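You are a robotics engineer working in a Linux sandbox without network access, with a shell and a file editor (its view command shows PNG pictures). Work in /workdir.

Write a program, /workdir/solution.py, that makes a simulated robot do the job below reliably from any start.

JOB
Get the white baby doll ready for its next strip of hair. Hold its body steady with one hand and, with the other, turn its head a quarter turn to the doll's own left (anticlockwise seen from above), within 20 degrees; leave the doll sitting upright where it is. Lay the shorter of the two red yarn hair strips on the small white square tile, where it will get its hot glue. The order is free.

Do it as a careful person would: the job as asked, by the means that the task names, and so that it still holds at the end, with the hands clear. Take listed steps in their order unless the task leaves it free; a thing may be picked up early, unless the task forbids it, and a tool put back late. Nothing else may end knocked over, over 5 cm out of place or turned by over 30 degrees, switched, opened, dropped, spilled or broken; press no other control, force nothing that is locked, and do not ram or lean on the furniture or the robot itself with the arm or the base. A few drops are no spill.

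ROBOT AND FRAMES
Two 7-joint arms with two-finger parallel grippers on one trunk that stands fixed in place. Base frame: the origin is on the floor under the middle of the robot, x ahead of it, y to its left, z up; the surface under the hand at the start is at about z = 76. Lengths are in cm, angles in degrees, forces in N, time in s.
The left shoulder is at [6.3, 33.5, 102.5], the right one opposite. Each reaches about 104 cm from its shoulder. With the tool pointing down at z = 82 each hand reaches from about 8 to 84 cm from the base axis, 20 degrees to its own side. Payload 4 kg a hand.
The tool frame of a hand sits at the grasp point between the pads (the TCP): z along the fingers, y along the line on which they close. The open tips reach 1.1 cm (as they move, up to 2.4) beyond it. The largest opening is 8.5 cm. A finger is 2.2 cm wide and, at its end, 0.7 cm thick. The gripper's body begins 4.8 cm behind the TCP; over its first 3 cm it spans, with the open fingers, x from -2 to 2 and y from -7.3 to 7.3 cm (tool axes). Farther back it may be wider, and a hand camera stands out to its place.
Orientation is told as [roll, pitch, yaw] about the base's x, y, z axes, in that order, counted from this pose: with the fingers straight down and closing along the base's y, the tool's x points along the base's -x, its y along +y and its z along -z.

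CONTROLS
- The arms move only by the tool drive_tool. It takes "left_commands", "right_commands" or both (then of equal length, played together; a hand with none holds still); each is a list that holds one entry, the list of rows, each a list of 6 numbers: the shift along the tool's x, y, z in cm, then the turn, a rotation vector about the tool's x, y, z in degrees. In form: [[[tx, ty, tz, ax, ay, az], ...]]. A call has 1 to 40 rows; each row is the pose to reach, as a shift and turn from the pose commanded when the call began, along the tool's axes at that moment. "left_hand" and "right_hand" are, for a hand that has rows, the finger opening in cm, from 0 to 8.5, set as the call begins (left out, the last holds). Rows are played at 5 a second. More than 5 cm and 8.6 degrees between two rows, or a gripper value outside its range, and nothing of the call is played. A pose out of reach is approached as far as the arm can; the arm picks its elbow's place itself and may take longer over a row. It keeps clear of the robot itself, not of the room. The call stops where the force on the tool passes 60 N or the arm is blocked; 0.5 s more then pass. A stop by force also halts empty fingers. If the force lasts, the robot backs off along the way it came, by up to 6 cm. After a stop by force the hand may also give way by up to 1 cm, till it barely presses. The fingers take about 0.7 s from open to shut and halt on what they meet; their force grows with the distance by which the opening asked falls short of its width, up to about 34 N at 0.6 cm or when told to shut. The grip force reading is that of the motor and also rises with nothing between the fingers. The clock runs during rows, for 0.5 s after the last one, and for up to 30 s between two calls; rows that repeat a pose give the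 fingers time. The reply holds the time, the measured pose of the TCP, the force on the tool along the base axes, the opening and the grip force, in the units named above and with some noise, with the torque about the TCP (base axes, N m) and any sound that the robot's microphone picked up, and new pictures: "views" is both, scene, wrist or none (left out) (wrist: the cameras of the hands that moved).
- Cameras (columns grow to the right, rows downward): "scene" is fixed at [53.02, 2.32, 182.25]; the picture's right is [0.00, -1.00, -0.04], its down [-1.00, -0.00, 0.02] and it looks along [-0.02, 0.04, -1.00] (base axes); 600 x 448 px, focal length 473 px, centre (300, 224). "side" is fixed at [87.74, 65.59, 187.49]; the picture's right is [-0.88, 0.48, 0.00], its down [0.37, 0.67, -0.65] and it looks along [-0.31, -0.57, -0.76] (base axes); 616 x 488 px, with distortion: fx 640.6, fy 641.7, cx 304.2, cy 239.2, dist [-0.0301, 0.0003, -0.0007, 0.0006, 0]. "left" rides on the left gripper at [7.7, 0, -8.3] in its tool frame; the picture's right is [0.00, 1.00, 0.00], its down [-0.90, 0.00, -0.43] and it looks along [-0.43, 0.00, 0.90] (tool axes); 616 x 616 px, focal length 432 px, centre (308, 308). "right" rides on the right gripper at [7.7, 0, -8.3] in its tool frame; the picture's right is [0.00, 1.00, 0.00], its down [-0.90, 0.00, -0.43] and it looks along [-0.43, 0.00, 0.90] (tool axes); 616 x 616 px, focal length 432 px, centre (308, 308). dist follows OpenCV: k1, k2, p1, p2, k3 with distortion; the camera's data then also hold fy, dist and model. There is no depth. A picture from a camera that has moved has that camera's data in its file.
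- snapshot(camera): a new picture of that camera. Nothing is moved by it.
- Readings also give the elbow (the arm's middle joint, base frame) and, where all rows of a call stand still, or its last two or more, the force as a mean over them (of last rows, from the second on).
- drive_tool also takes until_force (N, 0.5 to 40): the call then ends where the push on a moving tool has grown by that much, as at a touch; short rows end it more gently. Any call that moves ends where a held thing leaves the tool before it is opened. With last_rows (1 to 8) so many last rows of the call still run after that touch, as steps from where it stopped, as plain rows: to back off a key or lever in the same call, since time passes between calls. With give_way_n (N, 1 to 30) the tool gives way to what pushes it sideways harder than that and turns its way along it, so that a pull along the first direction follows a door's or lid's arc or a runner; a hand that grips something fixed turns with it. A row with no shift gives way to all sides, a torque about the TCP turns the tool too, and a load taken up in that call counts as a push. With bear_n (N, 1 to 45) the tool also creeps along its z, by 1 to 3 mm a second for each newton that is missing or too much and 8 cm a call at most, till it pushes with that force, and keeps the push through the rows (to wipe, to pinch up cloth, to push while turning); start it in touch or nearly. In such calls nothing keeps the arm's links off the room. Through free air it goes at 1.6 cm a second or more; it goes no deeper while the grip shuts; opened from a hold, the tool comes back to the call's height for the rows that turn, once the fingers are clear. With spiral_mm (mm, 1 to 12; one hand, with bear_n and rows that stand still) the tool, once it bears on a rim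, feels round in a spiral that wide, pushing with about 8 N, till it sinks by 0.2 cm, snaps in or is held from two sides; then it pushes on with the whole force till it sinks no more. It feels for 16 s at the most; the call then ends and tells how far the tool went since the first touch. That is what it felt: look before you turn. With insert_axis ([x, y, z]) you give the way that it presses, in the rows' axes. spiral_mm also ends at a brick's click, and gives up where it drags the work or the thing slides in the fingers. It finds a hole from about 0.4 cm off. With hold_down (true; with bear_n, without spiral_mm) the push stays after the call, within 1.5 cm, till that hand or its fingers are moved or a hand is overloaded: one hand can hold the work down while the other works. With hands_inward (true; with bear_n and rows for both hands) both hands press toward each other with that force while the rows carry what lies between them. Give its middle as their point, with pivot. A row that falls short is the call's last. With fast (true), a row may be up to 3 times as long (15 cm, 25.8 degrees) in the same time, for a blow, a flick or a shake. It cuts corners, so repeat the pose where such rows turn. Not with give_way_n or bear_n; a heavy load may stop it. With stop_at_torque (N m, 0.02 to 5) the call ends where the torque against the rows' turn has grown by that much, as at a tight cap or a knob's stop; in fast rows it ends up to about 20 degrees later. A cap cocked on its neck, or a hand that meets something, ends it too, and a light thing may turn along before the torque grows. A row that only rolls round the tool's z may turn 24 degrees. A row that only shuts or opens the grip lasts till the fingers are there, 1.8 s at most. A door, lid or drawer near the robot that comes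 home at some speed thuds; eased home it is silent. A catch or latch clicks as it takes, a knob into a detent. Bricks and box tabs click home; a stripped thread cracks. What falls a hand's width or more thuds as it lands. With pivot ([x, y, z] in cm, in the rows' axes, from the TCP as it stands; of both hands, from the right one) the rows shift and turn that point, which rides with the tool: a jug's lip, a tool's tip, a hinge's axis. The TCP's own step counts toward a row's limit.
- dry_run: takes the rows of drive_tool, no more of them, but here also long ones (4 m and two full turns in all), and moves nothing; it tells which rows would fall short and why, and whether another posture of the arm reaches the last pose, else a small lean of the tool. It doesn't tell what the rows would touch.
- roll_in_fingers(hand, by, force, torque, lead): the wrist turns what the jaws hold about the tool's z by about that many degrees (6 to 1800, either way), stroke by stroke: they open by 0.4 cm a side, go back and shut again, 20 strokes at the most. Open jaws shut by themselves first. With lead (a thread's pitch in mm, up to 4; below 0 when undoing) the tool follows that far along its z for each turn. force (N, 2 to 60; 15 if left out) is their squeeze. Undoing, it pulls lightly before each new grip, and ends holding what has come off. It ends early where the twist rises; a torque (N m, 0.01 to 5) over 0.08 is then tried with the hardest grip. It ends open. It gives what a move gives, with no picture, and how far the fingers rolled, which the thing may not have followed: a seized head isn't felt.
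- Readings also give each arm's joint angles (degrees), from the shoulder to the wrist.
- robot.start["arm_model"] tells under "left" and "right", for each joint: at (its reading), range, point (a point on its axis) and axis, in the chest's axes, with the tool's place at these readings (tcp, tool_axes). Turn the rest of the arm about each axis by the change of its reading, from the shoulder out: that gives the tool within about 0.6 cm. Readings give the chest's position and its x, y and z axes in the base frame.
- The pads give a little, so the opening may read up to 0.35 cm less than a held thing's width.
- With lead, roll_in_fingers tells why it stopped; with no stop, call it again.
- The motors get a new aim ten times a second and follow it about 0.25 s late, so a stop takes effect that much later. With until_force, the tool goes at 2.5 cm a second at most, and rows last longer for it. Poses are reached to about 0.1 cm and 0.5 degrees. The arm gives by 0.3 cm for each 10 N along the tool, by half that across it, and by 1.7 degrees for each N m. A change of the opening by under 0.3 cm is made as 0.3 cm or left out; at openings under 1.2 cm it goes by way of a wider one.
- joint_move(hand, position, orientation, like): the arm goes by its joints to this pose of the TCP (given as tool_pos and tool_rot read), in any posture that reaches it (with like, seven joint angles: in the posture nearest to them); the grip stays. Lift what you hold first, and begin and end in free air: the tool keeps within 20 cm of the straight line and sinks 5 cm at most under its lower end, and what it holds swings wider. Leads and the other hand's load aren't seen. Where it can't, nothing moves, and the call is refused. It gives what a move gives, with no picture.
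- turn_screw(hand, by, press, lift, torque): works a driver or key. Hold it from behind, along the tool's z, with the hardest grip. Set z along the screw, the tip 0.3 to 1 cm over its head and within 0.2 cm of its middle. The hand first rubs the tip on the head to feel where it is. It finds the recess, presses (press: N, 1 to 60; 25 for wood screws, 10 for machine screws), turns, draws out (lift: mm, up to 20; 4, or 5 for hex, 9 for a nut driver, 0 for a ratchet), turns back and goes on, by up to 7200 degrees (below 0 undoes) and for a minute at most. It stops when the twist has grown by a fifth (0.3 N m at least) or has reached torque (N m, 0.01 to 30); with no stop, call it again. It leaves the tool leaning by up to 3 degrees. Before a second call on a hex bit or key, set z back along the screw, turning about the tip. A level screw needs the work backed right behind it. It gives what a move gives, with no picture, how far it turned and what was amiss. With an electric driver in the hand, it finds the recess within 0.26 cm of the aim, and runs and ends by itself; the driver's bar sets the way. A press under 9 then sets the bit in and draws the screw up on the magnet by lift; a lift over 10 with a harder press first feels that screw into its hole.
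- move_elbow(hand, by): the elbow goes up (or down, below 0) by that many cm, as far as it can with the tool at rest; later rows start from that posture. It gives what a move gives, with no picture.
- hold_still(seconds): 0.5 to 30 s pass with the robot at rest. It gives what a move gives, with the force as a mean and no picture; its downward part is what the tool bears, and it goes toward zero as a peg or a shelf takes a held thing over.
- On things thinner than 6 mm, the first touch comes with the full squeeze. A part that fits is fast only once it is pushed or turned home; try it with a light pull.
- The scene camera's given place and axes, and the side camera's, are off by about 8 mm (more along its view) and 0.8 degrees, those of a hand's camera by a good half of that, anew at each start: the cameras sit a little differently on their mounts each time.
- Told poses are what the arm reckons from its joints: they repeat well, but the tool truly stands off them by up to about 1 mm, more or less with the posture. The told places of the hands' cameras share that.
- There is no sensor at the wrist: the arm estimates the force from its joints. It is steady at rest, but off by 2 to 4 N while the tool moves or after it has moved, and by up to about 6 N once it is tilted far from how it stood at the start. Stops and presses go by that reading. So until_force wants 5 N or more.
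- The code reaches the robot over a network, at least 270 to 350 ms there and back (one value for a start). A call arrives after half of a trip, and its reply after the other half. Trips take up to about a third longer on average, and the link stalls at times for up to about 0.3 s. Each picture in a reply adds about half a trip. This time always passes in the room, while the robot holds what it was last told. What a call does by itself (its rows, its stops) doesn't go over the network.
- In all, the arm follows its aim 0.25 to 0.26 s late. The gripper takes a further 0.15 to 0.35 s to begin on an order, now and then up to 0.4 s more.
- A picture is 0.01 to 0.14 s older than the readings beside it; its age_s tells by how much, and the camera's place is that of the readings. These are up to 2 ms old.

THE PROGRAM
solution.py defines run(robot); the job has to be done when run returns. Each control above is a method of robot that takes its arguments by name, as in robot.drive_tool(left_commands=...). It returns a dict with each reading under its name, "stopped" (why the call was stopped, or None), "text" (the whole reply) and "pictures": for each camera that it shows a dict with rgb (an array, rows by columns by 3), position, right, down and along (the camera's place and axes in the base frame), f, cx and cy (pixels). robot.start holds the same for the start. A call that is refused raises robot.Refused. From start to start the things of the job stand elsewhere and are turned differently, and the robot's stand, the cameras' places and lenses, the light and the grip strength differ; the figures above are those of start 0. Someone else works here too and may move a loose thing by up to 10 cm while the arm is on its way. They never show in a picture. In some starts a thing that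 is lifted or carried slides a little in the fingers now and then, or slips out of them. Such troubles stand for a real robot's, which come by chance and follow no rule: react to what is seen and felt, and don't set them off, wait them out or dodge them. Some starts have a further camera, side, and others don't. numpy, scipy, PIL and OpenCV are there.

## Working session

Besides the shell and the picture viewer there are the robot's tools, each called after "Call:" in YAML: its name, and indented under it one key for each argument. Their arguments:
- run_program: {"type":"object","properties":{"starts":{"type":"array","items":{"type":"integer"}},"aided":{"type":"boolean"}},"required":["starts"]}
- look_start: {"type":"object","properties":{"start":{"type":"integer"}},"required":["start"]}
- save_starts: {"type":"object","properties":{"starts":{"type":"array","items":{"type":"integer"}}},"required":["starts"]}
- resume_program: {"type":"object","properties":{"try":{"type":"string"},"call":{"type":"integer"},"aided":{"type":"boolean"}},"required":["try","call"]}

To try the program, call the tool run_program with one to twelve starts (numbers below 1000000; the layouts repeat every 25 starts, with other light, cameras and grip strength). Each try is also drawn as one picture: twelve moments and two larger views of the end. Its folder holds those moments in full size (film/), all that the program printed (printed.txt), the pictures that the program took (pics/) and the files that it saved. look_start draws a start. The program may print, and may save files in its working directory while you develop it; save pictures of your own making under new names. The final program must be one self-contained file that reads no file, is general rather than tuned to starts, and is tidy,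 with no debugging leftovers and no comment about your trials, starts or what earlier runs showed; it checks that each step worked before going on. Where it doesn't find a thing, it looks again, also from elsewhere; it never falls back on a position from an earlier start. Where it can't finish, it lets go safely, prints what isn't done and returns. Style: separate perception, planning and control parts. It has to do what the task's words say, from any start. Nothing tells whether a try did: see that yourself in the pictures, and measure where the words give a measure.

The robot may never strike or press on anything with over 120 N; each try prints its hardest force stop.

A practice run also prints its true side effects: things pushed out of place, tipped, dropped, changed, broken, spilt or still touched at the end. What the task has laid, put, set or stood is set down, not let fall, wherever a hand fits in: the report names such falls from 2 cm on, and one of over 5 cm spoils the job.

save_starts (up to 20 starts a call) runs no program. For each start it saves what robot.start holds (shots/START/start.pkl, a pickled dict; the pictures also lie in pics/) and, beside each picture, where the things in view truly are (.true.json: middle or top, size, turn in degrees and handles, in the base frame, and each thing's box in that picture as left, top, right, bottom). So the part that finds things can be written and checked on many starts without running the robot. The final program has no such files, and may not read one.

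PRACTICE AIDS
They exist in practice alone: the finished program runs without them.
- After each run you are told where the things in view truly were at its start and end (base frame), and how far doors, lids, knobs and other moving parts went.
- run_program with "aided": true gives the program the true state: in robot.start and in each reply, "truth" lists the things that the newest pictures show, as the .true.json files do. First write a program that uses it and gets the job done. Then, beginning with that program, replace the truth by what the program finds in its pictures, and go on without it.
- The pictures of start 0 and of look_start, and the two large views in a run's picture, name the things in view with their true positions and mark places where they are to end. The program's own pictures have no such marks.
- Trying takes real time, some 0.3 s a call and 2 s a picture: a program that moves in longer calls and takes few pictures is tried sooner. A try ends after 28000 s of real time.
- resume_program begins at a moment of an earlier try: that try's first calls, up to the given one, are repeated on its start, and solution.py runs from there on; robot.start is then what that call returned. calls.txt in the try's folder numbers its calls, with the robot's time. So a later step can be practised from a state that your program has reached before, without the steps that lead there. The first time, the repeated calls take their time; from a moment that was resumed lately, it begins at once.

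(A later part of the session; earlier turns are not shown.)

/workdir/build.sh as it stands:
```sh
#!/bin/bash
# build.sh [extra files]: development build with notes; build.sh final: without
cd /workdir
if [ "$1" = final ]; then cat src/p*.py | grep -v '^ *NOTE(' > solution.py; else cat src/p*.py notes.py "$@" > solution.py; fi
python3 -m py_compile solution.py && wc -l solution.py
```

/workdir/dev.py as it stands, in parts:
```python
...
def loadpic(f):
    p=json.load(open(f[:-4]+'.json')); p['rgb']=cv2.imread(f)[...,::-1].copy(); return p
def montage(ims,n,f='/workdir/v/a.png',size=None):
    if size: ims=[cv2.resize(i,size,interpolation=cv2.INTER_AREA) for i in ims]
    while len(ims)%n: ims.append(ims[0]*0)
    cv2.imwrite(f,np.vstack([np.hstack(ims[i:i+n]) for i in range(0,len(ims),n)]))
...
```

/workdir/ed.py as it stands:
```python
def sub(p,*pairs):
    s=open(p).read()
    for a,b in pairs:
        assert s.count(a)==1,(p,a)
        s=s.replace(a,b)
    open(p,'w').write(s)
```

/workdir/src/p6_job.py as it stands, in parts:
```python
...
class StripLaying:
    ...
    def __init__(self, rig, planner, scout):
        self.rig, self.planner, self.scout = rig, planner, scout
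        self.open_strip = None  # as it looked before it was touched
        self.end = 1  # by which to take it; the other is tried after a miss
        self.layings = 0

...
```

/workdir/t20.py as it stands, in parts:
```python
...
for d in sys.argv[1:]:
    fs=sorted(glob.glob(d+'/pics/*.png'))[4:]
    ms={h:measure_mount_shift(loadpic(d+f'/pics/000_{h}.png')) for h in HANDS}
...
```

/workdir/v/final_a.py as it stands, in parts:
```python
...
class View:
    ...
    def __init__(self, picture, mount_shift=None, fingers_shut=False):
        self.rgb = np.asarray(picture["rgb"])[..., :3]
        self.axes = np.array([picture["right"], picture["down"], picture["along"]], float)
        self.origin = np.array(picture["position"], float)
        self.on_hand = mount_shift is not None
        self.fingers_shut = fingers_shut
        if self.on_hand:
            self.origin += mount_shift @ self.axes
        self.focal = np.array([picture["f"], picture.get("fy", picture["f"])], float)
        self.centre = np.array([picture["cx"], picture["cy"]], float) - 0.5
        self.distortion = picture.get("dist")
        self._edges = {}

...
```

View /workdir/v/a.png

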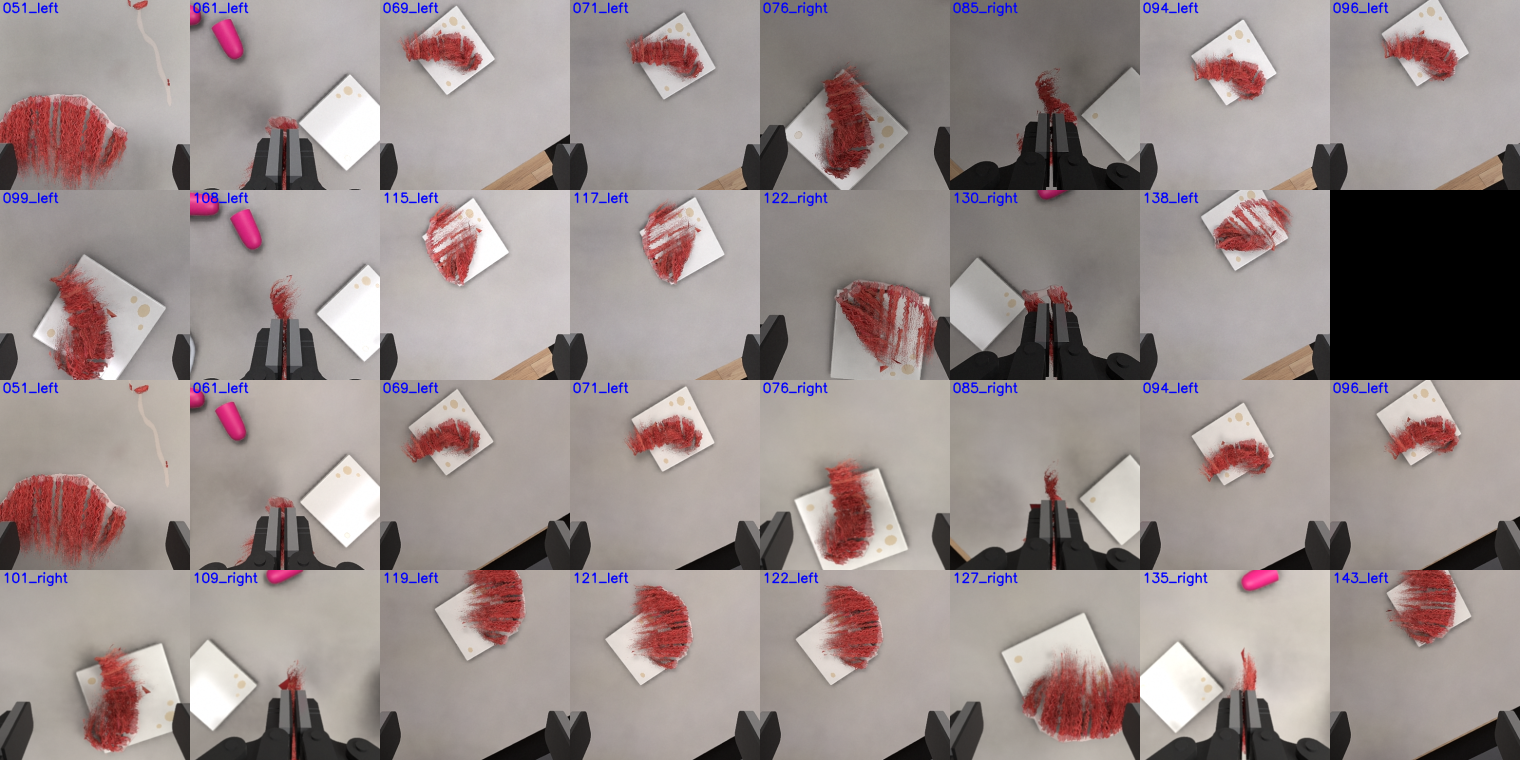

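```bash
cd /workdir && cat dev.py notes.py; cat > t21.py <<'EOF'
from dev import *
import sys
ims=[]
for d in sys.argv[1:]:
    fs=sorted(glob.glob(d+'/pics/*.png'))[4:]
    fs=[f for f in fs if 'scene' not in f and 'side' not in f]
    k=[i for i,f in enumerate(fs) if loadpic(f)['position'][0]>66 and loadpic(f)['position'][2]<96 and i>5]
    k=k[0]
    row=[]
    for f in fs[k:k+3]:
        p=loadpic(f); im=p['rgb'][...,::-1][110:560,83:533].copy()
        cv2.putText(im,d[5:].replace('start','')+' '+os.path.basename(f)[:-4],(5,25),0,0.9,(255,0,0),2); row.append(im)
    ims+=row+[row[0]*0]*(3-len(row))
montage(ims,9,size=(200,200))
EOF
python3 t21.py runs/018_* runs/013_* 
```

```text
import glob,pickle,json,os,time
exec(''.join(open(f).read() for f in sorted(glob.glob('/workdir/src/p*.py'))))
np.set_printoptions(precision=2,suppress=True,linewidth=170)
def load(s): return pickle.load(open(f'/workdir/shots/{s}/start.pkl','rb'))
def truth(s):
    T={}
    for f in glob.glob(f'/workdir/shots/{s}/pics/*.true.json'):
        for t in json.load(open(f))['things']: T[t['name']]=t
    return T
def loadpic(f):
    p=json.load(open(f[:-4]+'.json')); p['rgb']=cv2.imread(f)[...,::-1].copy(); return p
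def montage(ims,n,f='/workdir/v/a.png',size=None):
    if size: ims=[cv2.resize(i,size,interpolation=cv2.INTER_AREA) for i in ims]
    while len(ims)%n: ims.append(ims[0]*0)
    cv2.imwrite(f,np.vstack([np.hstack(ims[i:i+n]) for i in range(0,len(ims),n)]))
DS=[4,31,39,1,7,14,9,13]
def dataset(s):
    L=pickle.load(open(f'/workdir/runs/008_start{s}/log.pkl','rb'))
    st=L[-1][2]
    ms={h:measure_mount_shift(st['pictures'][h]) for h in HANDS}
    return st,ms,[(n,h,View(p,ms[h]),t) for n,h,p,t in L[:-1]]

def NOTE(*a): pass


np.set_printoptions(precision=2, suppress=True, linewidth=200)
_LOG = open('notes.txt', 'w')
def NOTE(kind, *a):
    def f(x):
        if isinstance(x, Strip): return 'Strip(%s A%.0f L%.1f h%.0f %s)' % (x.middle[:2], x.area, x.length, x.heading, x.whole)
        if isinstance(x, (Doll, Tile)): return '%s(%s h%.0f s%.2f)' % (type(x).__name__, x.middle[:2], x.heading, x.score)
        if isinstance(x, (float, np.floating)): return '%.3g' % x
        return str(x)
    if kind == 'play':
        h, n, o, r = a
        a = (h, n, o, r[h + '_tool_pos'], 'q', np.round(r[h + '_joint angles']).astype(int), 'F', r[h + '_wrist_force'], 'gap', r[h + '_finger_gap'], r[h + '_grasp_force'], 't', r['clock'], r['stopped'])
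    print(kind, *map(f, a), file=_LOG, flush=True)
```

View /workdir/v/a.png

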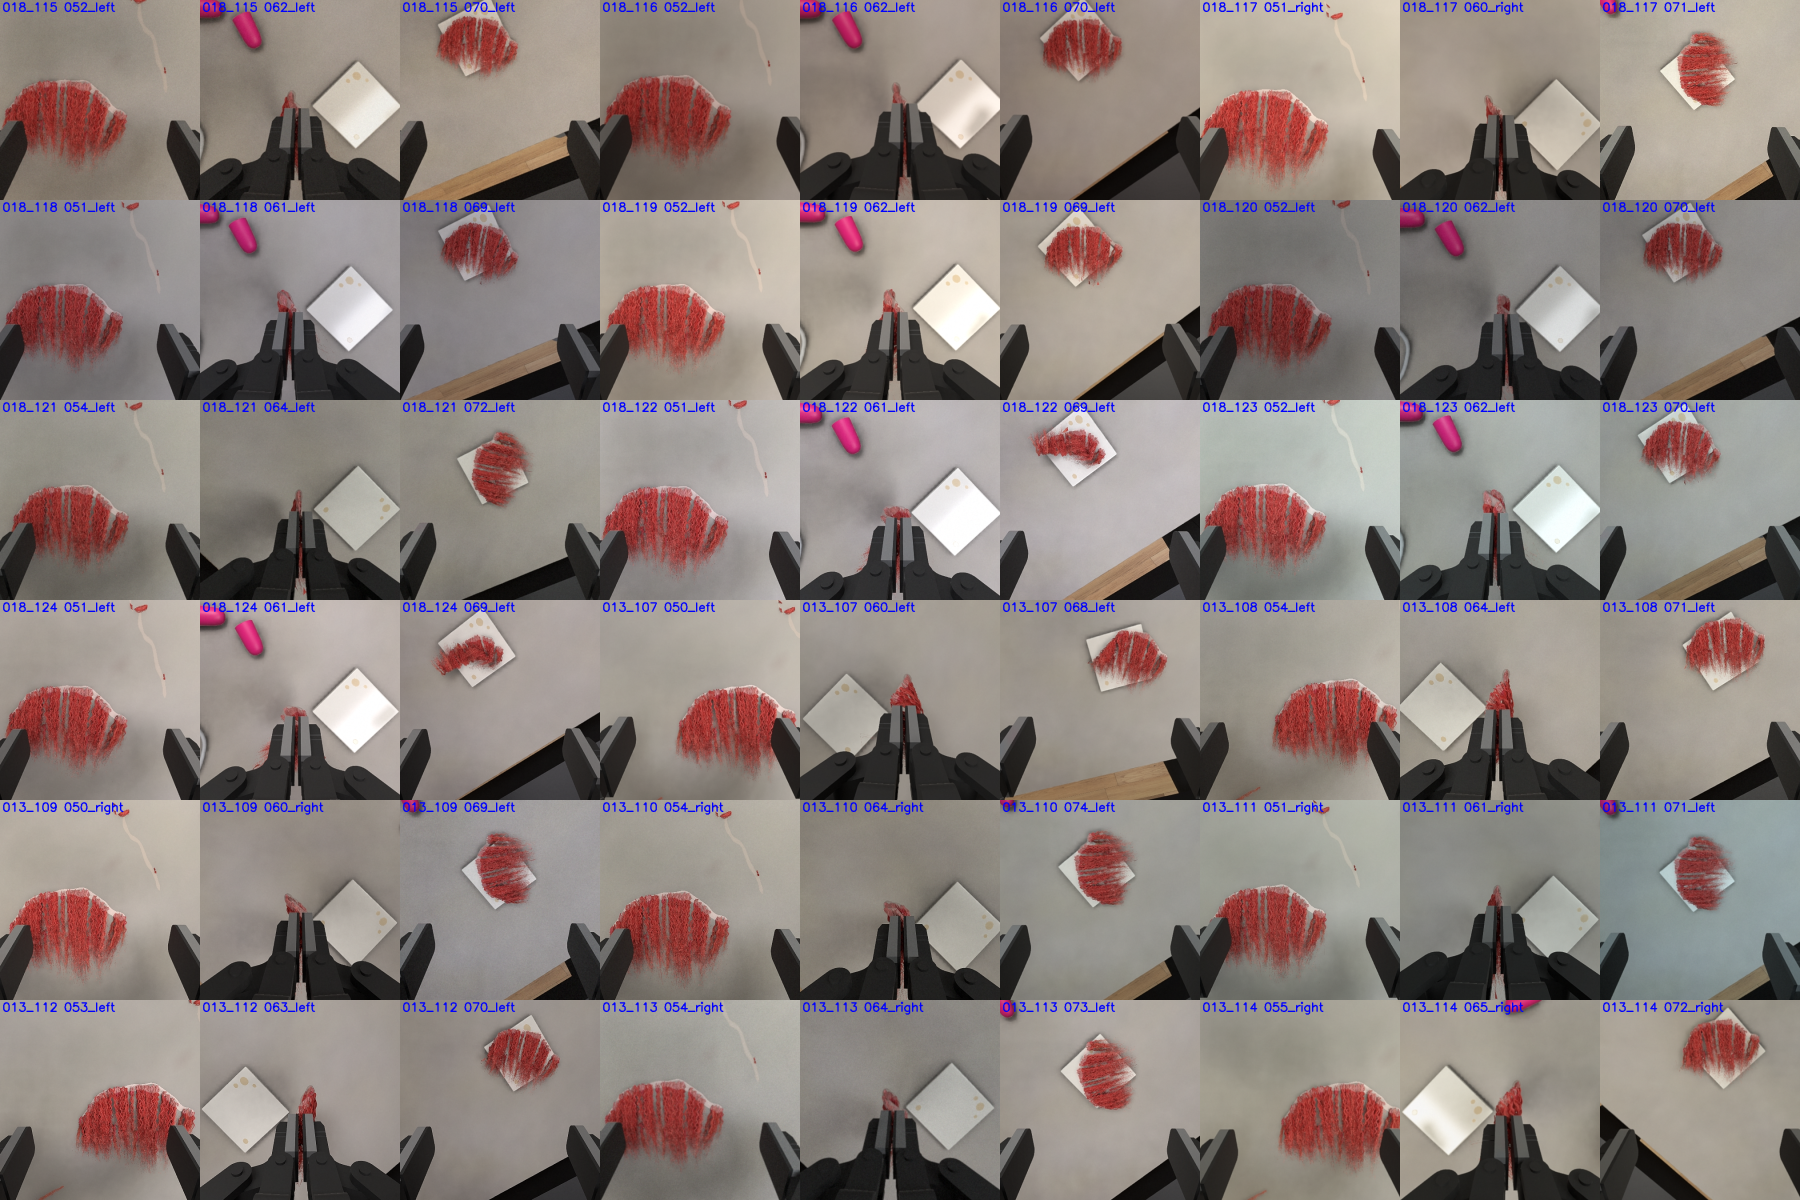

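```bash
cd /workdir && python3 - <<'EOF'
from ed import sub
sub('src/p6_job.py',("self.end = 1  # by which to take it; the other is tried after a miss","self.end = -1  # by which to take it: the wider end first, the other after a miss"))
EOF
./build.sh; cat t16.py; cat margins.py
```

```text
1168 solution.py
from dev import *
st=load(0); P=Planner(st)
d='runs/013_start109/pics/'; f=sorted(glob.glob(d+'*.png'))[-4]; h=f.split('_')[-1][:-4]
v=View(loadpic(f),measure_mount_shift(loadpic(d+f'000_{h}.png'))); S=headed_by_strands(v,find_strip(v,v.origin,25,15)); print(S.middle,S.heading,S.length)
rng=np.random.default_rng(0)
from collections import Counter
C=Counter(); t=time.time()
for i in range(2000):
    dm=np.array([rng.choice([54,59,64]),rng.choice([-20,-15,-10,-5,0]),76.])
    sm,tm=dm+[21.6,13.7,0],dm+[-14,18,0.6]; k=i%4
    sh=rng.uniform(3,10)*direction(rng.uniform(0,360)); rot=rng.uniform(-30,30)
    doll=Doll(dm+sh*(k==1),rot*(k==1),.5); tile=Tile(tm+sh*(k==2),rot*(k==2),.9)
    s=S.moved_to(sm+sh*(k==3))
    if k==3: s=replace(s,cells=s.middle+(s.cells-s.middle)@turn_about('z',rot).T,heading=s.heading+rot)
    try: p=P.plan_doll(doll); C['doll',k==1,p.turner,p.lean,p.swing]+=1
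    except Trouble: print('doll fail',doll.middle,doll.heading)
    try: p=P.plan_pinch(s,tile,doll,1,s.length); C['pinch',k,p.hand,p.lean,p.end]+=1
    except Trouble: print('pinch fail',k,s.middle,tile.middle,doll.middle)
for c in sorted(C): print(c,C[c])
print(time.time()-t)
import sys,re,glob
for d in sorted(glob.glob('runs/%s*'%sys.argv[1])):
    L=open(d+'/notes.txt').read().splitlines()
    doll=[float(re.search(r's(0\.\d+)',l).group(1)) for l in L if 'Doll(' in l]
    tile=[re.search(r's(-?\d\.\d+)',l).group(1) for l in L if l.startswith('tile')][-3:]
    ear=[(round(float(l.split()[2])/float(l.split()[3]),1),l.split()[2]) for l in L if l.startswith('ear')]
    ht=[l.split()[2] for l in L if l.startswith('head turn')]
    gaps=[re.search(r'gap (\S+)',l).group(1) for l in L if l.startswith('play') and float(re.search(r'gap (\S+)',l).group(1))<1]
    print(d[5:],'doll %.2f-%.2f'%(min(doll),max(doll)),'tile',*tile,'ear',ear,ht,'gaps',*gaps,'joints',sum('joints' in l for l in L),[l[5:] for l in L if l.startswith('laid')],[l[10:] for l in L if l.startswith('as bef')])
```

Call:
run_program:
  starts: [122,124,117,121,125,126]

```text
start 122: the program ran to its end; ended at 146 s after 51 calls; force stops 0; side effects: none; picture: runs/019_start122/film.png
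truly, at the start (base frame, cm): baby doll middle [58.8, -10.0, 79.5], turned -90.0 degrees; doll head middle [59.0, -10.0, 86.0], turned to -0.0 degrees (shut 0.0, open 90.0); yarn hair strip middle [80.3, 3.6, 76.1], its own corners [[79.2, 9.2, 76.1], [77.0, 0.7, 76.1], [83.5, 1.0, 76.1], [84.0, 6.7, 76.1]], 100% lying open; drip tile middle [45.0, 8.0, 76.3], turned -90.0 degrees; doll right arm middle [60.6, -13.5, 80.5], turned to -0.0 degrees (shut 0.0, open 60.0); doll left arm middle [60.6, -6.5, 80.5], turned to -0.0 degrees (shut 0.0, open 60.0); doll right leg middle [61.9, -12.6, 77.1], turned to -0.0 degrees (shut 0.0, open 80.0); doll left leg middle [61.9, -7.5, 77.1], turned to -0.0 degrees (shut 0.0, open 80.0)
truly, at the end (base frame, cm): baby doll middle [58.9, -9.9, 79.5], turned -90.0 degrees; doll head middle [59.1, -9.9, 86.0], turned to 90.0 degrees (shut 0.0, open 90.0); yarn hair strip middle [44.3, 7.8, 76.7], its own corners [[46.4, 12.7, 76.9], [40.0, 7.1, 76.4], [45.6, 3.8, 76.7], [48.9, 8.3, 77.1]], 100% lying open; drip tile middle [45.0, 8.0, 76.3], turned -90.0 degrees; doll right arm middle [60.8, -13.3, 80.5], turned to -0.0 degrees (shut 0.0, open 60.0); loaded glue stick middle [68.3, 33.6, 77.7], slid to 0.0 (shut 0.0, open 11.0); moss bag middle [67.9, -31.0, 77.0]; glue gun trigger middle [71.3, 24.9, 77.7], turned to -0.0 degrees (shut 0.0, open 17.0); hot glue gun middle [72.9, 24.2, 77.7], turned -30.0 degrees; silicone finger cap middle [68.0, 20.1, 76.7], turned -161.0 degrees; display base middle [60.0, -43.5, 76.6], turned -90.0 degrees; doll left arm middle [60.8, -6.4, 80.5], turned to -0.0 degrees (shut 0.0, open 60.0); doll right leg middle [62.0, -12.4, 77.1], turned to 0.0 degrees (shut 0.0, open 80.0)
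truly, parts that move: doll head turns from 0 (shut) to 90 (open) degrees: -0 at the start, -0 to 90 on the way, 90 at the end; doll right arm turns from 0 (shut) to 60 (open) degrees: -0 at the start, -0 to -0 on the way, -0 at the end; doll left arm turns from 0 (shut) to 60 (open) degrees: -0 at the start, -0 to -0 on the way, -0 at the end; doll right leg turns from 0 (shut) to 80 (open) degrees: -0 at the start, -0 to 0.1 on the way, 0 at the end; doll left leg turns from 0 (shut) to 80 (open) degrees: -0 at the start, -0 to -0 on the way, -0 at the end; glue gun switch slides from 0 (shut) to 8 (open) mm: 8 at the start, 8 to 8 on the way, 8 at the end; loaded glue stick slides from 0 (shut) to 110 (open) mm: 0 at the start, 0 to 0 on the way, 0 at the end; glue gun trigger turns from 0 (shut) to 17 (open) degrees: -0 at the start, -0 to -0 on the way, -0 at the end
Done: the head is turned and the shorter strip lies on the tile.

start 124: the program ran to its end; ended at 142 s after 52 calls; force stops 0; side effects: none; picture: runs/019_start124/film.png
truly, at the start (base frame, cm): baby doll middle [53.8, -5.0, 79.5], turned -90.0 degrees; doll head middle [54.0, -5.0, 86.0], turned to -0.0 degrees (shut 0.0, open 90.0); yarn hair strip middle [75.3, 8.6, 76.1], its own corners [[74.2, 14.2, 76.1], [72.0, 5.7, 76.1], [78.5, 6.0, 76.1], [79.0, 11.7, 76.1]], 100% lying open; drip tile middle [40.0, 13.0, 76.3], turned -90.0 degrees
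truly, at the end (base frame, cm): baby doll middle [53.8, -4.9, 79.5], turned -90.0 degrees; doll head middle [54.0, -4.9, 86.0], turned to 89.8 degrees (shut 0.0, open 90.0); yarn hair strip middle [39.7, 13.3, 76.8], its own corners [[41.5, 18.1, 76.7], [35.5, 12.6, 76.7], [41.2, 9.4, 76.7], [44.4, 13.9, 77.2]], 100% lying open; drip tile middle [40.0, 13.0, 76.3], turned -90.0 degrees; glue gun trigger middle [66.3, 29.9, 77.7], turned to -0.0 degrees (shut 0.0, open 17.0); hot glue gun middle [67.9, 29.2, 77.7], turned -30.0 degrees; loaded glue stick middle [63.3, 38.6, 77.7], slid to 0.0 (shut 0.0, open 11.0); moss bag middle [62.9, -26.0, 77.0]; silicone finger cap middle [63.0, 25.1, 76.7], turned -161.0 degrees; display base middle [55.0, -38.5, 76.6], turned -90.0 degrees; silicone finger cap middle [60.0, 17.3, 76.7], turned -137.0 degrees; glue gun stand middle [73.7, 27.5, 77.7], turned to 0.0 degrees (shut 70.0, open 0.0); doll right arm middle [55.7, -8.4, 80.5], turned to -0.0 degrees (shut 0.0, open 60.0); silicone finger cap middle [54.8, 15.7, 76.7], turned 161.0 degrees
truly, parts that move: doll head turns from 0 (shut) to 90 (open) degrees: -0 at the start, -0.1 to 89.8 on the way, 89.8 at the end; glue gun switch slides from 0 (shut) to 8 (open) mm: 8 at the start, 8 to 8 on the way, 8 at the end; glue gun trigger turns from 0 (shut) to 17 (open) degrees: -0 at the start, -0 to -0 on the way, -0 at the end; loaded glue stick slides from 0 (shut) to 110 (open) mm: 0 at the start, 0 to 0 on the way, 0 at the end; glue gun stand turns from 70 (shut) to 0 (open) degrees: 0 at the start, 0 to 0 on the way, 0 at the end; doll right arm turns from 0 (shut) to 60 (open) degrees: -0 at the start, -0 to -0 on the way, -0 at the end; doll left arm turns from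 0 (shut) to 60 (open) degrees: -0 at the start, -0 to -0 on the way, -0 at the end; doll right leg turns from 0 (shut) to 80 (open) degrees: -0 at the start, -0 to -0 on the way, 0 at the end
Done: the head is turned and the shorter strip lies on the tile.

start 117: the program ran to its end; ended at 146 s after 52 calls; force stops 0; side effects: none; picture: runs/019_start117/film.png
truly, at the start (base frame, cm): baby doll middle [58.8, -15.0, 79.5], turned -90.0 degrees; doll head middle [59.0, -15.0, 86.0], turned to -0.0 degrees (shut 0.0, open 90.0); yarn hair strip middle [80.3, -1.4, 76.1], its own corners [[79.2, 4.2, 76.1], [77.0, -4.3, 76.1], [83.5, -4.0, 76.1], [84.0, 1.7, 76.1]], 100% lying open; drip tile middle [45.0, 3.0, 76.3], turned -90.0 degrees; silicone finger cap middle [59.8, 5.7, 76.7], turned 161.0 degrees
truly, at the end (base frame, cm): baby doll middle [58.9, -14.8, 79.5], turned -90.0 degrees; doll head middle [59.1, -14.8, 86.0], turned to 89.6 degrees (shut 0.0, open 90.0); yarn hair strip middle [45.5, 3.2, 76.7], its own corners [[40.1, 3.8, 76.7], [47.2, -0.9, 76.7], [49.0, 5.4, 76.7], [43.8, 7.6, 76.9]], 100% lying open; drip tile middle [45.0, 3.0, 76.3], turned -90.0 degrees; doll right arm middle [60.7, -18.3, 80.5], turned to -0.0 degrees (shut 0.0, open 60.0); glue gun switch middle [72.3, 24.4, 79.5], slid to 0.8 (shut 0.0, open 0.8); loaded glue stick middle [68.3, 28.6, 77.7], slid to 0.0 (shut 0.0, open 11.0); doll left arm middle [60.7, -11.4, 80.5], turned to -0.0 degrees (shut 0.0, open 60.0); moss bag middle [67.9, -36.0, 77.0]; doll right leg middle [62.0, -17.4, 77.1], turned to 0.0 degrees (shut 0.0, open 80.0); hot glue gun middle [72.9, 19.2, 77.7], turned -30.0 degrees; glue gun trigger middle [71.3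, 19.9, 77.7], turned to -0.0 degrees (shut 0.0, open 17.0); doll left leg middle [62.0, -12.3, 77.1], turned to 0.1 degrees (shut 0.0, open 80.0); silicone finger cap middle [68.0, 15.1, 76.7], turned -161.0 degrees
truly, parts that move: doll head turns from 0 (shut) to 90 (open) degrees: -0 at the start, -0 to 89.6 on the way, 89.6 at the end; glue gun switch slides from 0 (shut) to 8 (open) mm: 8 at the start, 8 to 8 on the way, 8 at the end; loaded glue stick slides from 0 (shut) to 110 (open) mm: 0 at the start, 0 to 0 on the way, 0 at the end; glue gun trigger turns from 0 (shut) to 17 (open) degrees: -0 at the start, -0 to -0 on the way, -0 at the end; doll right arm turns from 0 (shut) to 60 (open) degrees: -0 at the start, -0 to -0 on the way, -0 at the end; doll left arm turns from 0 (shut) to 60 (open) degrees: -0 at the start, -0 to -0 on the way, -0 at the end; doll right leg turns from 0 (shut) to 80 (open) degrees: -0 at the start, -0 to -0 on the way, 0 at the end; doll left leg turns from 0 (shut) to 80 (open) degrees: -0 at the start, -0 to 0.1 on the way, 0.1 at the end
Done: the head is turned and the shorter strip lies on the tile.

start 121: the program ran to its end; ended at 154 s after 53 calls; force stops 0; side effects: none; picture: runs/019_start121/film.png
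truly, at the start (base frame, cm): baby doll middle [53.8, 0.0, 79.5], turned -90.0 degrees; doll head middle [54.0, 0.0, 86.0], turned to -0.0 degrees (shut 0.0, open 90.0); yarn hair strip middle [75.3, 13.6, 76.1], its own corners [[74.2, 19.2, 76.1], [72.0, 10.7, 76.1], [78.5, 11.0, 76.1], [79.0, 16.7, 76.1]], 100% lying open; drip tile middle [40.0, 18.0, 76.3], turned -90.0 degrees; doll right arm middle [55.6, -3.5, 80.5], turned to -0.0 degrees (shut 0.0, open 60.0); doll left arm middle [55.6, 3.5, 80.5], turned to -0.0 degrees (shut 0.0, open 60.0)
truly, at the end (base frame, cm): baby doll middle [53.8, -0.1, 79.5], turned -90.0 degrees; doll head middle [54.0, -0.1, 86.0], turned to 90.0 degrees (shut 0.0, open 90.0); yarn hair strip middle [40.2, 18.6, 76.8], its own corners [[41.7, 23.6, 76.6], [36.1, 17.7, 76.7], [42.0, 14.9, 76.7], [44.5, 19.1, 76.6]], 100% lying open; drip tile middle [40.0, 18.0, 76.3], turned -90.0 degrees; glue gun trigger middle [66.3, 34.9, 77.7], turned to -0.0 degrees (shut 0.0, open 17.0); display base middle [55.0, -33.5, 76.6], turned -90.0 degrees; silicone finger cap middle [63.0, 30.1, 76.7], turned -161.0 degrees; silicone finger cap middle [60.0, 22.3, 76.7], turned -137.0 degrees; hot glue gun middle [67.9, 34.2, 77.7], turned -30.0 degrees; moss bag middle [62.9, -21.0, 77.0]; silicone finger cap middle [54.8, 20.7, 76.7], turned 161.0 degrees; loaded glue stick middle [63.3, 43.6, 77.7], slid to 0.0 (shut 0.0, open 11.0); glue gun stand middle [73.7, 32.5, 77.7], turned to 0.0 degrees (shut 70.0, open 0.0); yarn end middle [71.2, 24.0, 76.1], its own corners [[70.2, 25.8, 76.1], [71.6, 21.9, 76.1], [71.9, 22.0, 76.1], [71.3, 24.7, 76.1]], 100% lying open
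truly, parts that move: doll head turns from 0 (shut) to 90 (open) degrees: -0 at the start, -0 to 90 on the way, 90 at the end; doll right arm turns from 0 (shut) to 60 (open) degrees: -0 at the start, -0 to -0 on the way, -0 at the end; doll left arm turns from 0 (shut) to 60 (open) degrees: -0 at the start, -0 to -0 on the way, -0 at the end; glue gun trigger turns from 0 (shut) to 17 (open) degrees: -0 at the start, -0 to -0 on the way, -0 at the end; loaded glue stick slides from 0 (shut) to 110 (open) mm: 0 at the start, 0 to 0 on the way, 0 at the end; glue gun stand turns from 70 (shut) to 0 (open) degrees: 0 at the start, 0 to 0 on the way, 0 at the end; doll right leg turns from 0 (shut) to 80 (open) degrees: -0 at the start, -0 to 0.1 on the way, 0.1 at the end; doll left leg turns from 0 (shut) to 80 (open) degrees: -0 at the start, -0 to 0.1 on the way, 0.1 at the end
Done: the head is turned and the shorter strip lies on the tile.

start 125: the program ran to its end; ended at 144 s after 53 calls; force stops 0; side effects: none; picture: runs/019_start125/film.png
truly, at the start (base frame, cm): baby doll middle [58.8, -10.0, 79.5], turned -90.0 degrees; doll head middle [59.0, -10.0, 86.0], turned to -0.0 degrees (shut 0.0, open 90.0); yarn hair strip middle [80.3, 3.6, 76.1], its own corners [[79.2, 9.2, 76.1], [77.0, 0.7, 76.1], [83.5, 1.0, 76.1], [84.0, 6.7, 76.1]], 100% lying open; drip tile middle [45.0, 8.0, 76.3], turned -90.0 degrees; doll right arm middle [60.6, -13.5, 80.5], turned to -0.0 degrees (shut 0.0, open 60.0); doll left arm middle [60.6, -6.5, 80.5], turned to -0.0 degrees (shut 0.0, open 60.0)
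truly, at the end (base frame, cm): baby doll middle [58.9, -10.3, 79.5], turned -93.0 degrees; doll head middle [59.1, -10.3, 86.0], turned to 90.0 degrees (shut 0.0, open 90.0); yarn hair strip middle [45.2, 7.9, 76.8], its own corners [[46.1, 13.0, 77.4], [41.1, 6.7, 76.7], [47.2, 4.3, 76.7], [49.5, 9.2, 76.7]], 100% lying open; drip tile middle [45.0, 8.0, 76.3], turned -90.0 degrees; doll right arm middle [60.6, -13.8, 80.5], turned to -0.0 degrees (shut 0.0, open 60.0); loaded glue stick middle [68.3, 33.6, 77.7], slid to 0.0 (shut 0.0, open 11.0); moss bag middle [67.9, -31.0, 77.0]; glue gun trigger middle [71.3, 24.9, 77.7], turned to -0.0 degrees (shut 0.0, open 17.0); hot glue gun middle [72.9, 24.2, 77.7], turned -30.0 degrees; display base middle [60.0, -43.5, 76.6], turned -90.0 degrees; silicone finger cap middle [68.0, 20.1, 76.7], turned -161.0 degrees; doll left arm middle [60.9, -6.9, 80.5], turned to -0.0 degrees (shut 0.0, open 60.0); doll right leg middle [61.9, -13.0, 77.1], turned to 0.1 degrees (shut 0.0, open 80.0)
truly, parts that move: doll head turns from 0 (shut) to 90 (open) degrees: -0 at the start, -0.1 to 90 on the way, 90 at the end; doll right arm turns from 0 (shut) to 60 (open) degrees: -0 at the start, -0 to -0 on the way, -0 at the end; doll left arm turns from 0 (shut) to 60 (open) degrees: -0 at the start, -0 to -0 on the way, -0 at the end; glue gun switch slides from 0 (shut) to 8 (open) mm: 8 at the start, 8 to 8 on the way, 8 at the end; loaded glue stick slides from 0 (shut) to 110 (open) mm: 0 at the start, 0 to 0 on the way, 0 at the end; glue gun trigger turns from 0 (shut) to 17 (open) degrees: -0 at the start, -0 to -0 on the way, -0 at the end; doll right leg turns from 0 (shut) to 80 (open) degrees: -0 at the start,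 -0 to 0.1 on the way, 0.1 at the end; doll left leg turns from 0 (shut) to 80 (open) degrees: -0 at the start, -0 to 0.1 on the way, 0 at the end
Done: the head is turned and the shorter strip lies on the tile.

start 126: the program ran to its end; ended at 150 s after 52 calls; force stops 0; side effects: none; picture: runs/019_start126/film.png
truly, at the start (base frame, cm): baby doll middle [58.8, -10.0, 79.5], turned -90.0 degrees; doll head middle [59.0, -10.0, 86.0], turned to -0.0 degrees (shut 0.0, open 90.0); yarn hair strip middle [80.3, 3.6, 76.1], its own corners [[79.2, 9.2, 76.1], [77.0, 0.7, 76.1], [83.5, 1.0, 76.1], [84.0, 6.7, 76.1]], 100% lying open; drip tile middle [45.0, 8.0, 76.3], turned -90.0 degrees; doll right arm middle [60.6, -13.5, 80.5], turned to -0.0 degrees (shut 0.0, open 60.0); doll left arm middle [60.6, -6.5, 80.5], turned to -0.0 degrees (shut 0.0, open 60.0); doll right leg middle [61.9, -12.6, 77.1], turned to -0.0 degrees (shut 0.0, open 80.0)
truly, at the end (base frame, cm): baby doll middle [58.8, -10.0, 79.5], turned -90.0 degrees; doll head middle [59.0, -10.0, 86.0], turned to 90.0 degrees (shut 0.0, open 90.0); yarn hair strip middle [45.3, 7.9, 76.8], its own corners [[46.3, 13.0, 77.3], [41.2, 6.7, 76.7], [47.3, 4.2, 76.7], [49.8, 9.1, 76.7]], 100% lying open; drip tile middle [45.0, 8.0, 76.3], turned -90.0 degrees; doll right arm middle [60.6, -13.5, 80.5], turned to -0.0 degrees (shut 0.0, open 60.0); loaded glue stick middle [68.3, 33.6, 77.7], slid to 0.0 (shut 0.0, open 11.0); moss bag middle [67.9, -31.0, 77.0]; glue gun trigger middle [71.3, 24.9, 77.7], turned to -0.0 degrees (shut 0.0, open 17.0); hot glue gun middle [72.9, 24.2, 77.7], turned -30.0 degrees; silicone finger cap middle [68.0, 20.1,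 76.7], turned -161.0 degrees; display base middle [60.0, -43.5, 76.6], turned -90.0 degrees; doll left arm middle [60.6, -6.6, 80.5], turned to -0.0 degrees (shut 0.0, open 60.0); doll right leg middle [61.9, -12.6, 77.1], turned to 0.1 degrees (shut 0.0, open 80.0)
truly, parts that move: doll head turns from 0 (shut) to 90 (open) degrees: -0 at the start, -0.1 to 90 on the way, 90 at the end; doll right arm turns from 0 (shut) to 60 (open) degrees: -0 at the start, -0 to -0 on the way, -0 at the end; doll left arm turns from 0 (shut) to 60 (open) degrees: -0 at the start, -0 to -0 on the way, -0 at the end; doll right leg turns from 0 (shut) to 80 (open) degrees: -0 at the start, -0 to 0.1 on the way, 0.1 at the end; glue gun switch slides from 0 (shut) to 8 (open) mm: 8 at the start, 8 to 8 on the way, 8 at the end; loaded glue stick slides from 0 (shut) to 110 (open) mm: 0 at the start, 0 to 0 on the way, 0 at the end; glue gun trigger turns from 0 (shut) to 17 (open) degrees: -0 at the start, -0 to -0 on the way, -0 at the end; doll left leg turns from 0 (shut) to 80 (open) degrees: -0 at the start, -0 to -0 on the way, 0 at the end
Done: the head is turned and the shorter strip lies on the tile.
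```

```bash
cd /workdir && sed -i 's/P.plan_pinch(s,tile,doll,1,s.length)/P.plan_pinch(s,tile,doll,-1,s.length)/' t16.py && python3 t16.py | tail -45; python3 margins.py 019; grep -h '^pinch' runs/019_*/notes.txt
```

```text
[80.57 -1.17 76.3 ] -105.64479064941406 10.661915722661858
('doll', False, 'left', 0, 0) 322
('doll', False, 'right', 0, 0) 1178
('doll', True, 'left', 0, 0) 61
('doll', True, 'left', 10, 0) 10
('doll', True, 'left', 20, 0) 1
('doll', True, 'right', 0, -20) 1
('doll', True, 'right', 0, -10) 13
('doll', True, 'right', 0, 0) 391
('doll', True, 'right', 10, 0) 18
('doll', True, 'right', 20, 0) 5
('pinch', 0, 'left', 20, -1) 229
('pinch', 0, 'left', 30, -1) 139
('pinch', 0, 'left', 40, -1) 30
('pinch', 0, 'right', 20, -1) 60
('pinch', 0, 'right', 30, -1) 42
('pinch', 1, 'left', 20, -1) 226
('pinch', 1, 'left', 30, -1) 131
('pinch', 1, 'left', 40, -1) 34
('pinch', 1, 'right', 20, -1) 65
('pinch', 1, 'right', 30, -1) 44
('pinch', 2, 'left', 20, -1) 218
('pinch', 2, 'left', 30, -1) 118
('pinch', 2, 'left', 40, -1) 53
('pinch', 2, 'right', 20, -1) 76
('pinch', 2, 'right', 30, -1) 35
('pinch', 3, 'left', 20, -1) 204
('pinch', 3, 'left', 20, 1) 4
('pinch', 3, 'left', 30, -1) 95
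('pinch', 3, 'left', 30, 1) 2
('pinch', 3, 'left', 40, -1) 67
('pinch', 3, 'left', 40, 1) 3
('pinch', 3, 'left', 50, -1) 16
('pinch', 3, 'right', 20, -1) 70
('pinch', 3, 'right', 20, 1) 4
('pinch', 3, 'right', 30, -1) 15
('pinch', 3, 'right', 30, 1) 3
('pinch', 3, 'right', 40, -1) 13
('pinch', 3, 'right', 40, 1) 2
('pinch', 3, 'right', 50, -1) 2
7.311973571777344
019_start117 doll 0.50-0.53 tile 0.88 0.85 0.58 ear [(7.9, '0.0462')] ['93.4'] gaps 0.21 0.21 0.21 0.21 joints 1 ['[ 0.53  0.79 -0.3 ] 0.983'] ['41.2 1']
019_start121 doll 0.43-0.48 tile 0.91 0.82 0.82 ear [(6.4, '0.0432')] ['91.4'] gaps 0.32 0.28 0.28 0.28 joints 3 ['[ 0.56  0.48 -0.3 ] 0.913'] ['41.7 1']
019_start122 doll 0.44-0.53 tile 0.87 0.89 0.67 ear [(7.3, '0.0513')] ['93.3'] gaps 0.32 0.2 0.2 0.2 joints 1 ['[-0.4  -0.45 -0.3 ] 0.961'] ['42.6 1']
019_start124 doll 0.46-0.52 tile 0.88 0.89 0.62 ear [(4.9, '0.0454')] ['91'] gaps 0.21 0.21 0.21 0.21 joints 2 ['[ 0.13  0.04 -0.3 ] 0.952'] ['42.4 1']
019_start125 doll 0.44-0.49 tile 0.82 0.85 0.64 ear [(9.1, '0.044')] ['90.3'] gaps 0.28 0.28 0.28 0.28 joints 3 ['[ 0.68 -0.31 -0.3 ] 0.923'] ['40.8 1']
019_start126 doll 0.47-0.51 tile 0.88 0.89 0.65 ear [(8.9, '0.0465')] ['96.1'] gaps 0.41 0.24 0.24 0.24 joints 2 ['[ 0.76 -0.25 -0.3 ] 0.936'] ['41.6 1']
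pinch right [81.3   1.88 76.3 ] -13.2 30 -1 8.54
pinch left [76.53 16.61 76.3 ] -13.9 20 -1 8.5
pinch left [81.45  6.77 76.3 ] -14.3 20 -1 8.5
pinch left [76.4  11.88 76.3 ] -13.4 20 -1 8.46
pinch left [81.39  6.68 76.3 ] -15 20 -1 8.38
pinch left [81.25  6.61 76.3 ] -12.6 20 -1 8.5
```

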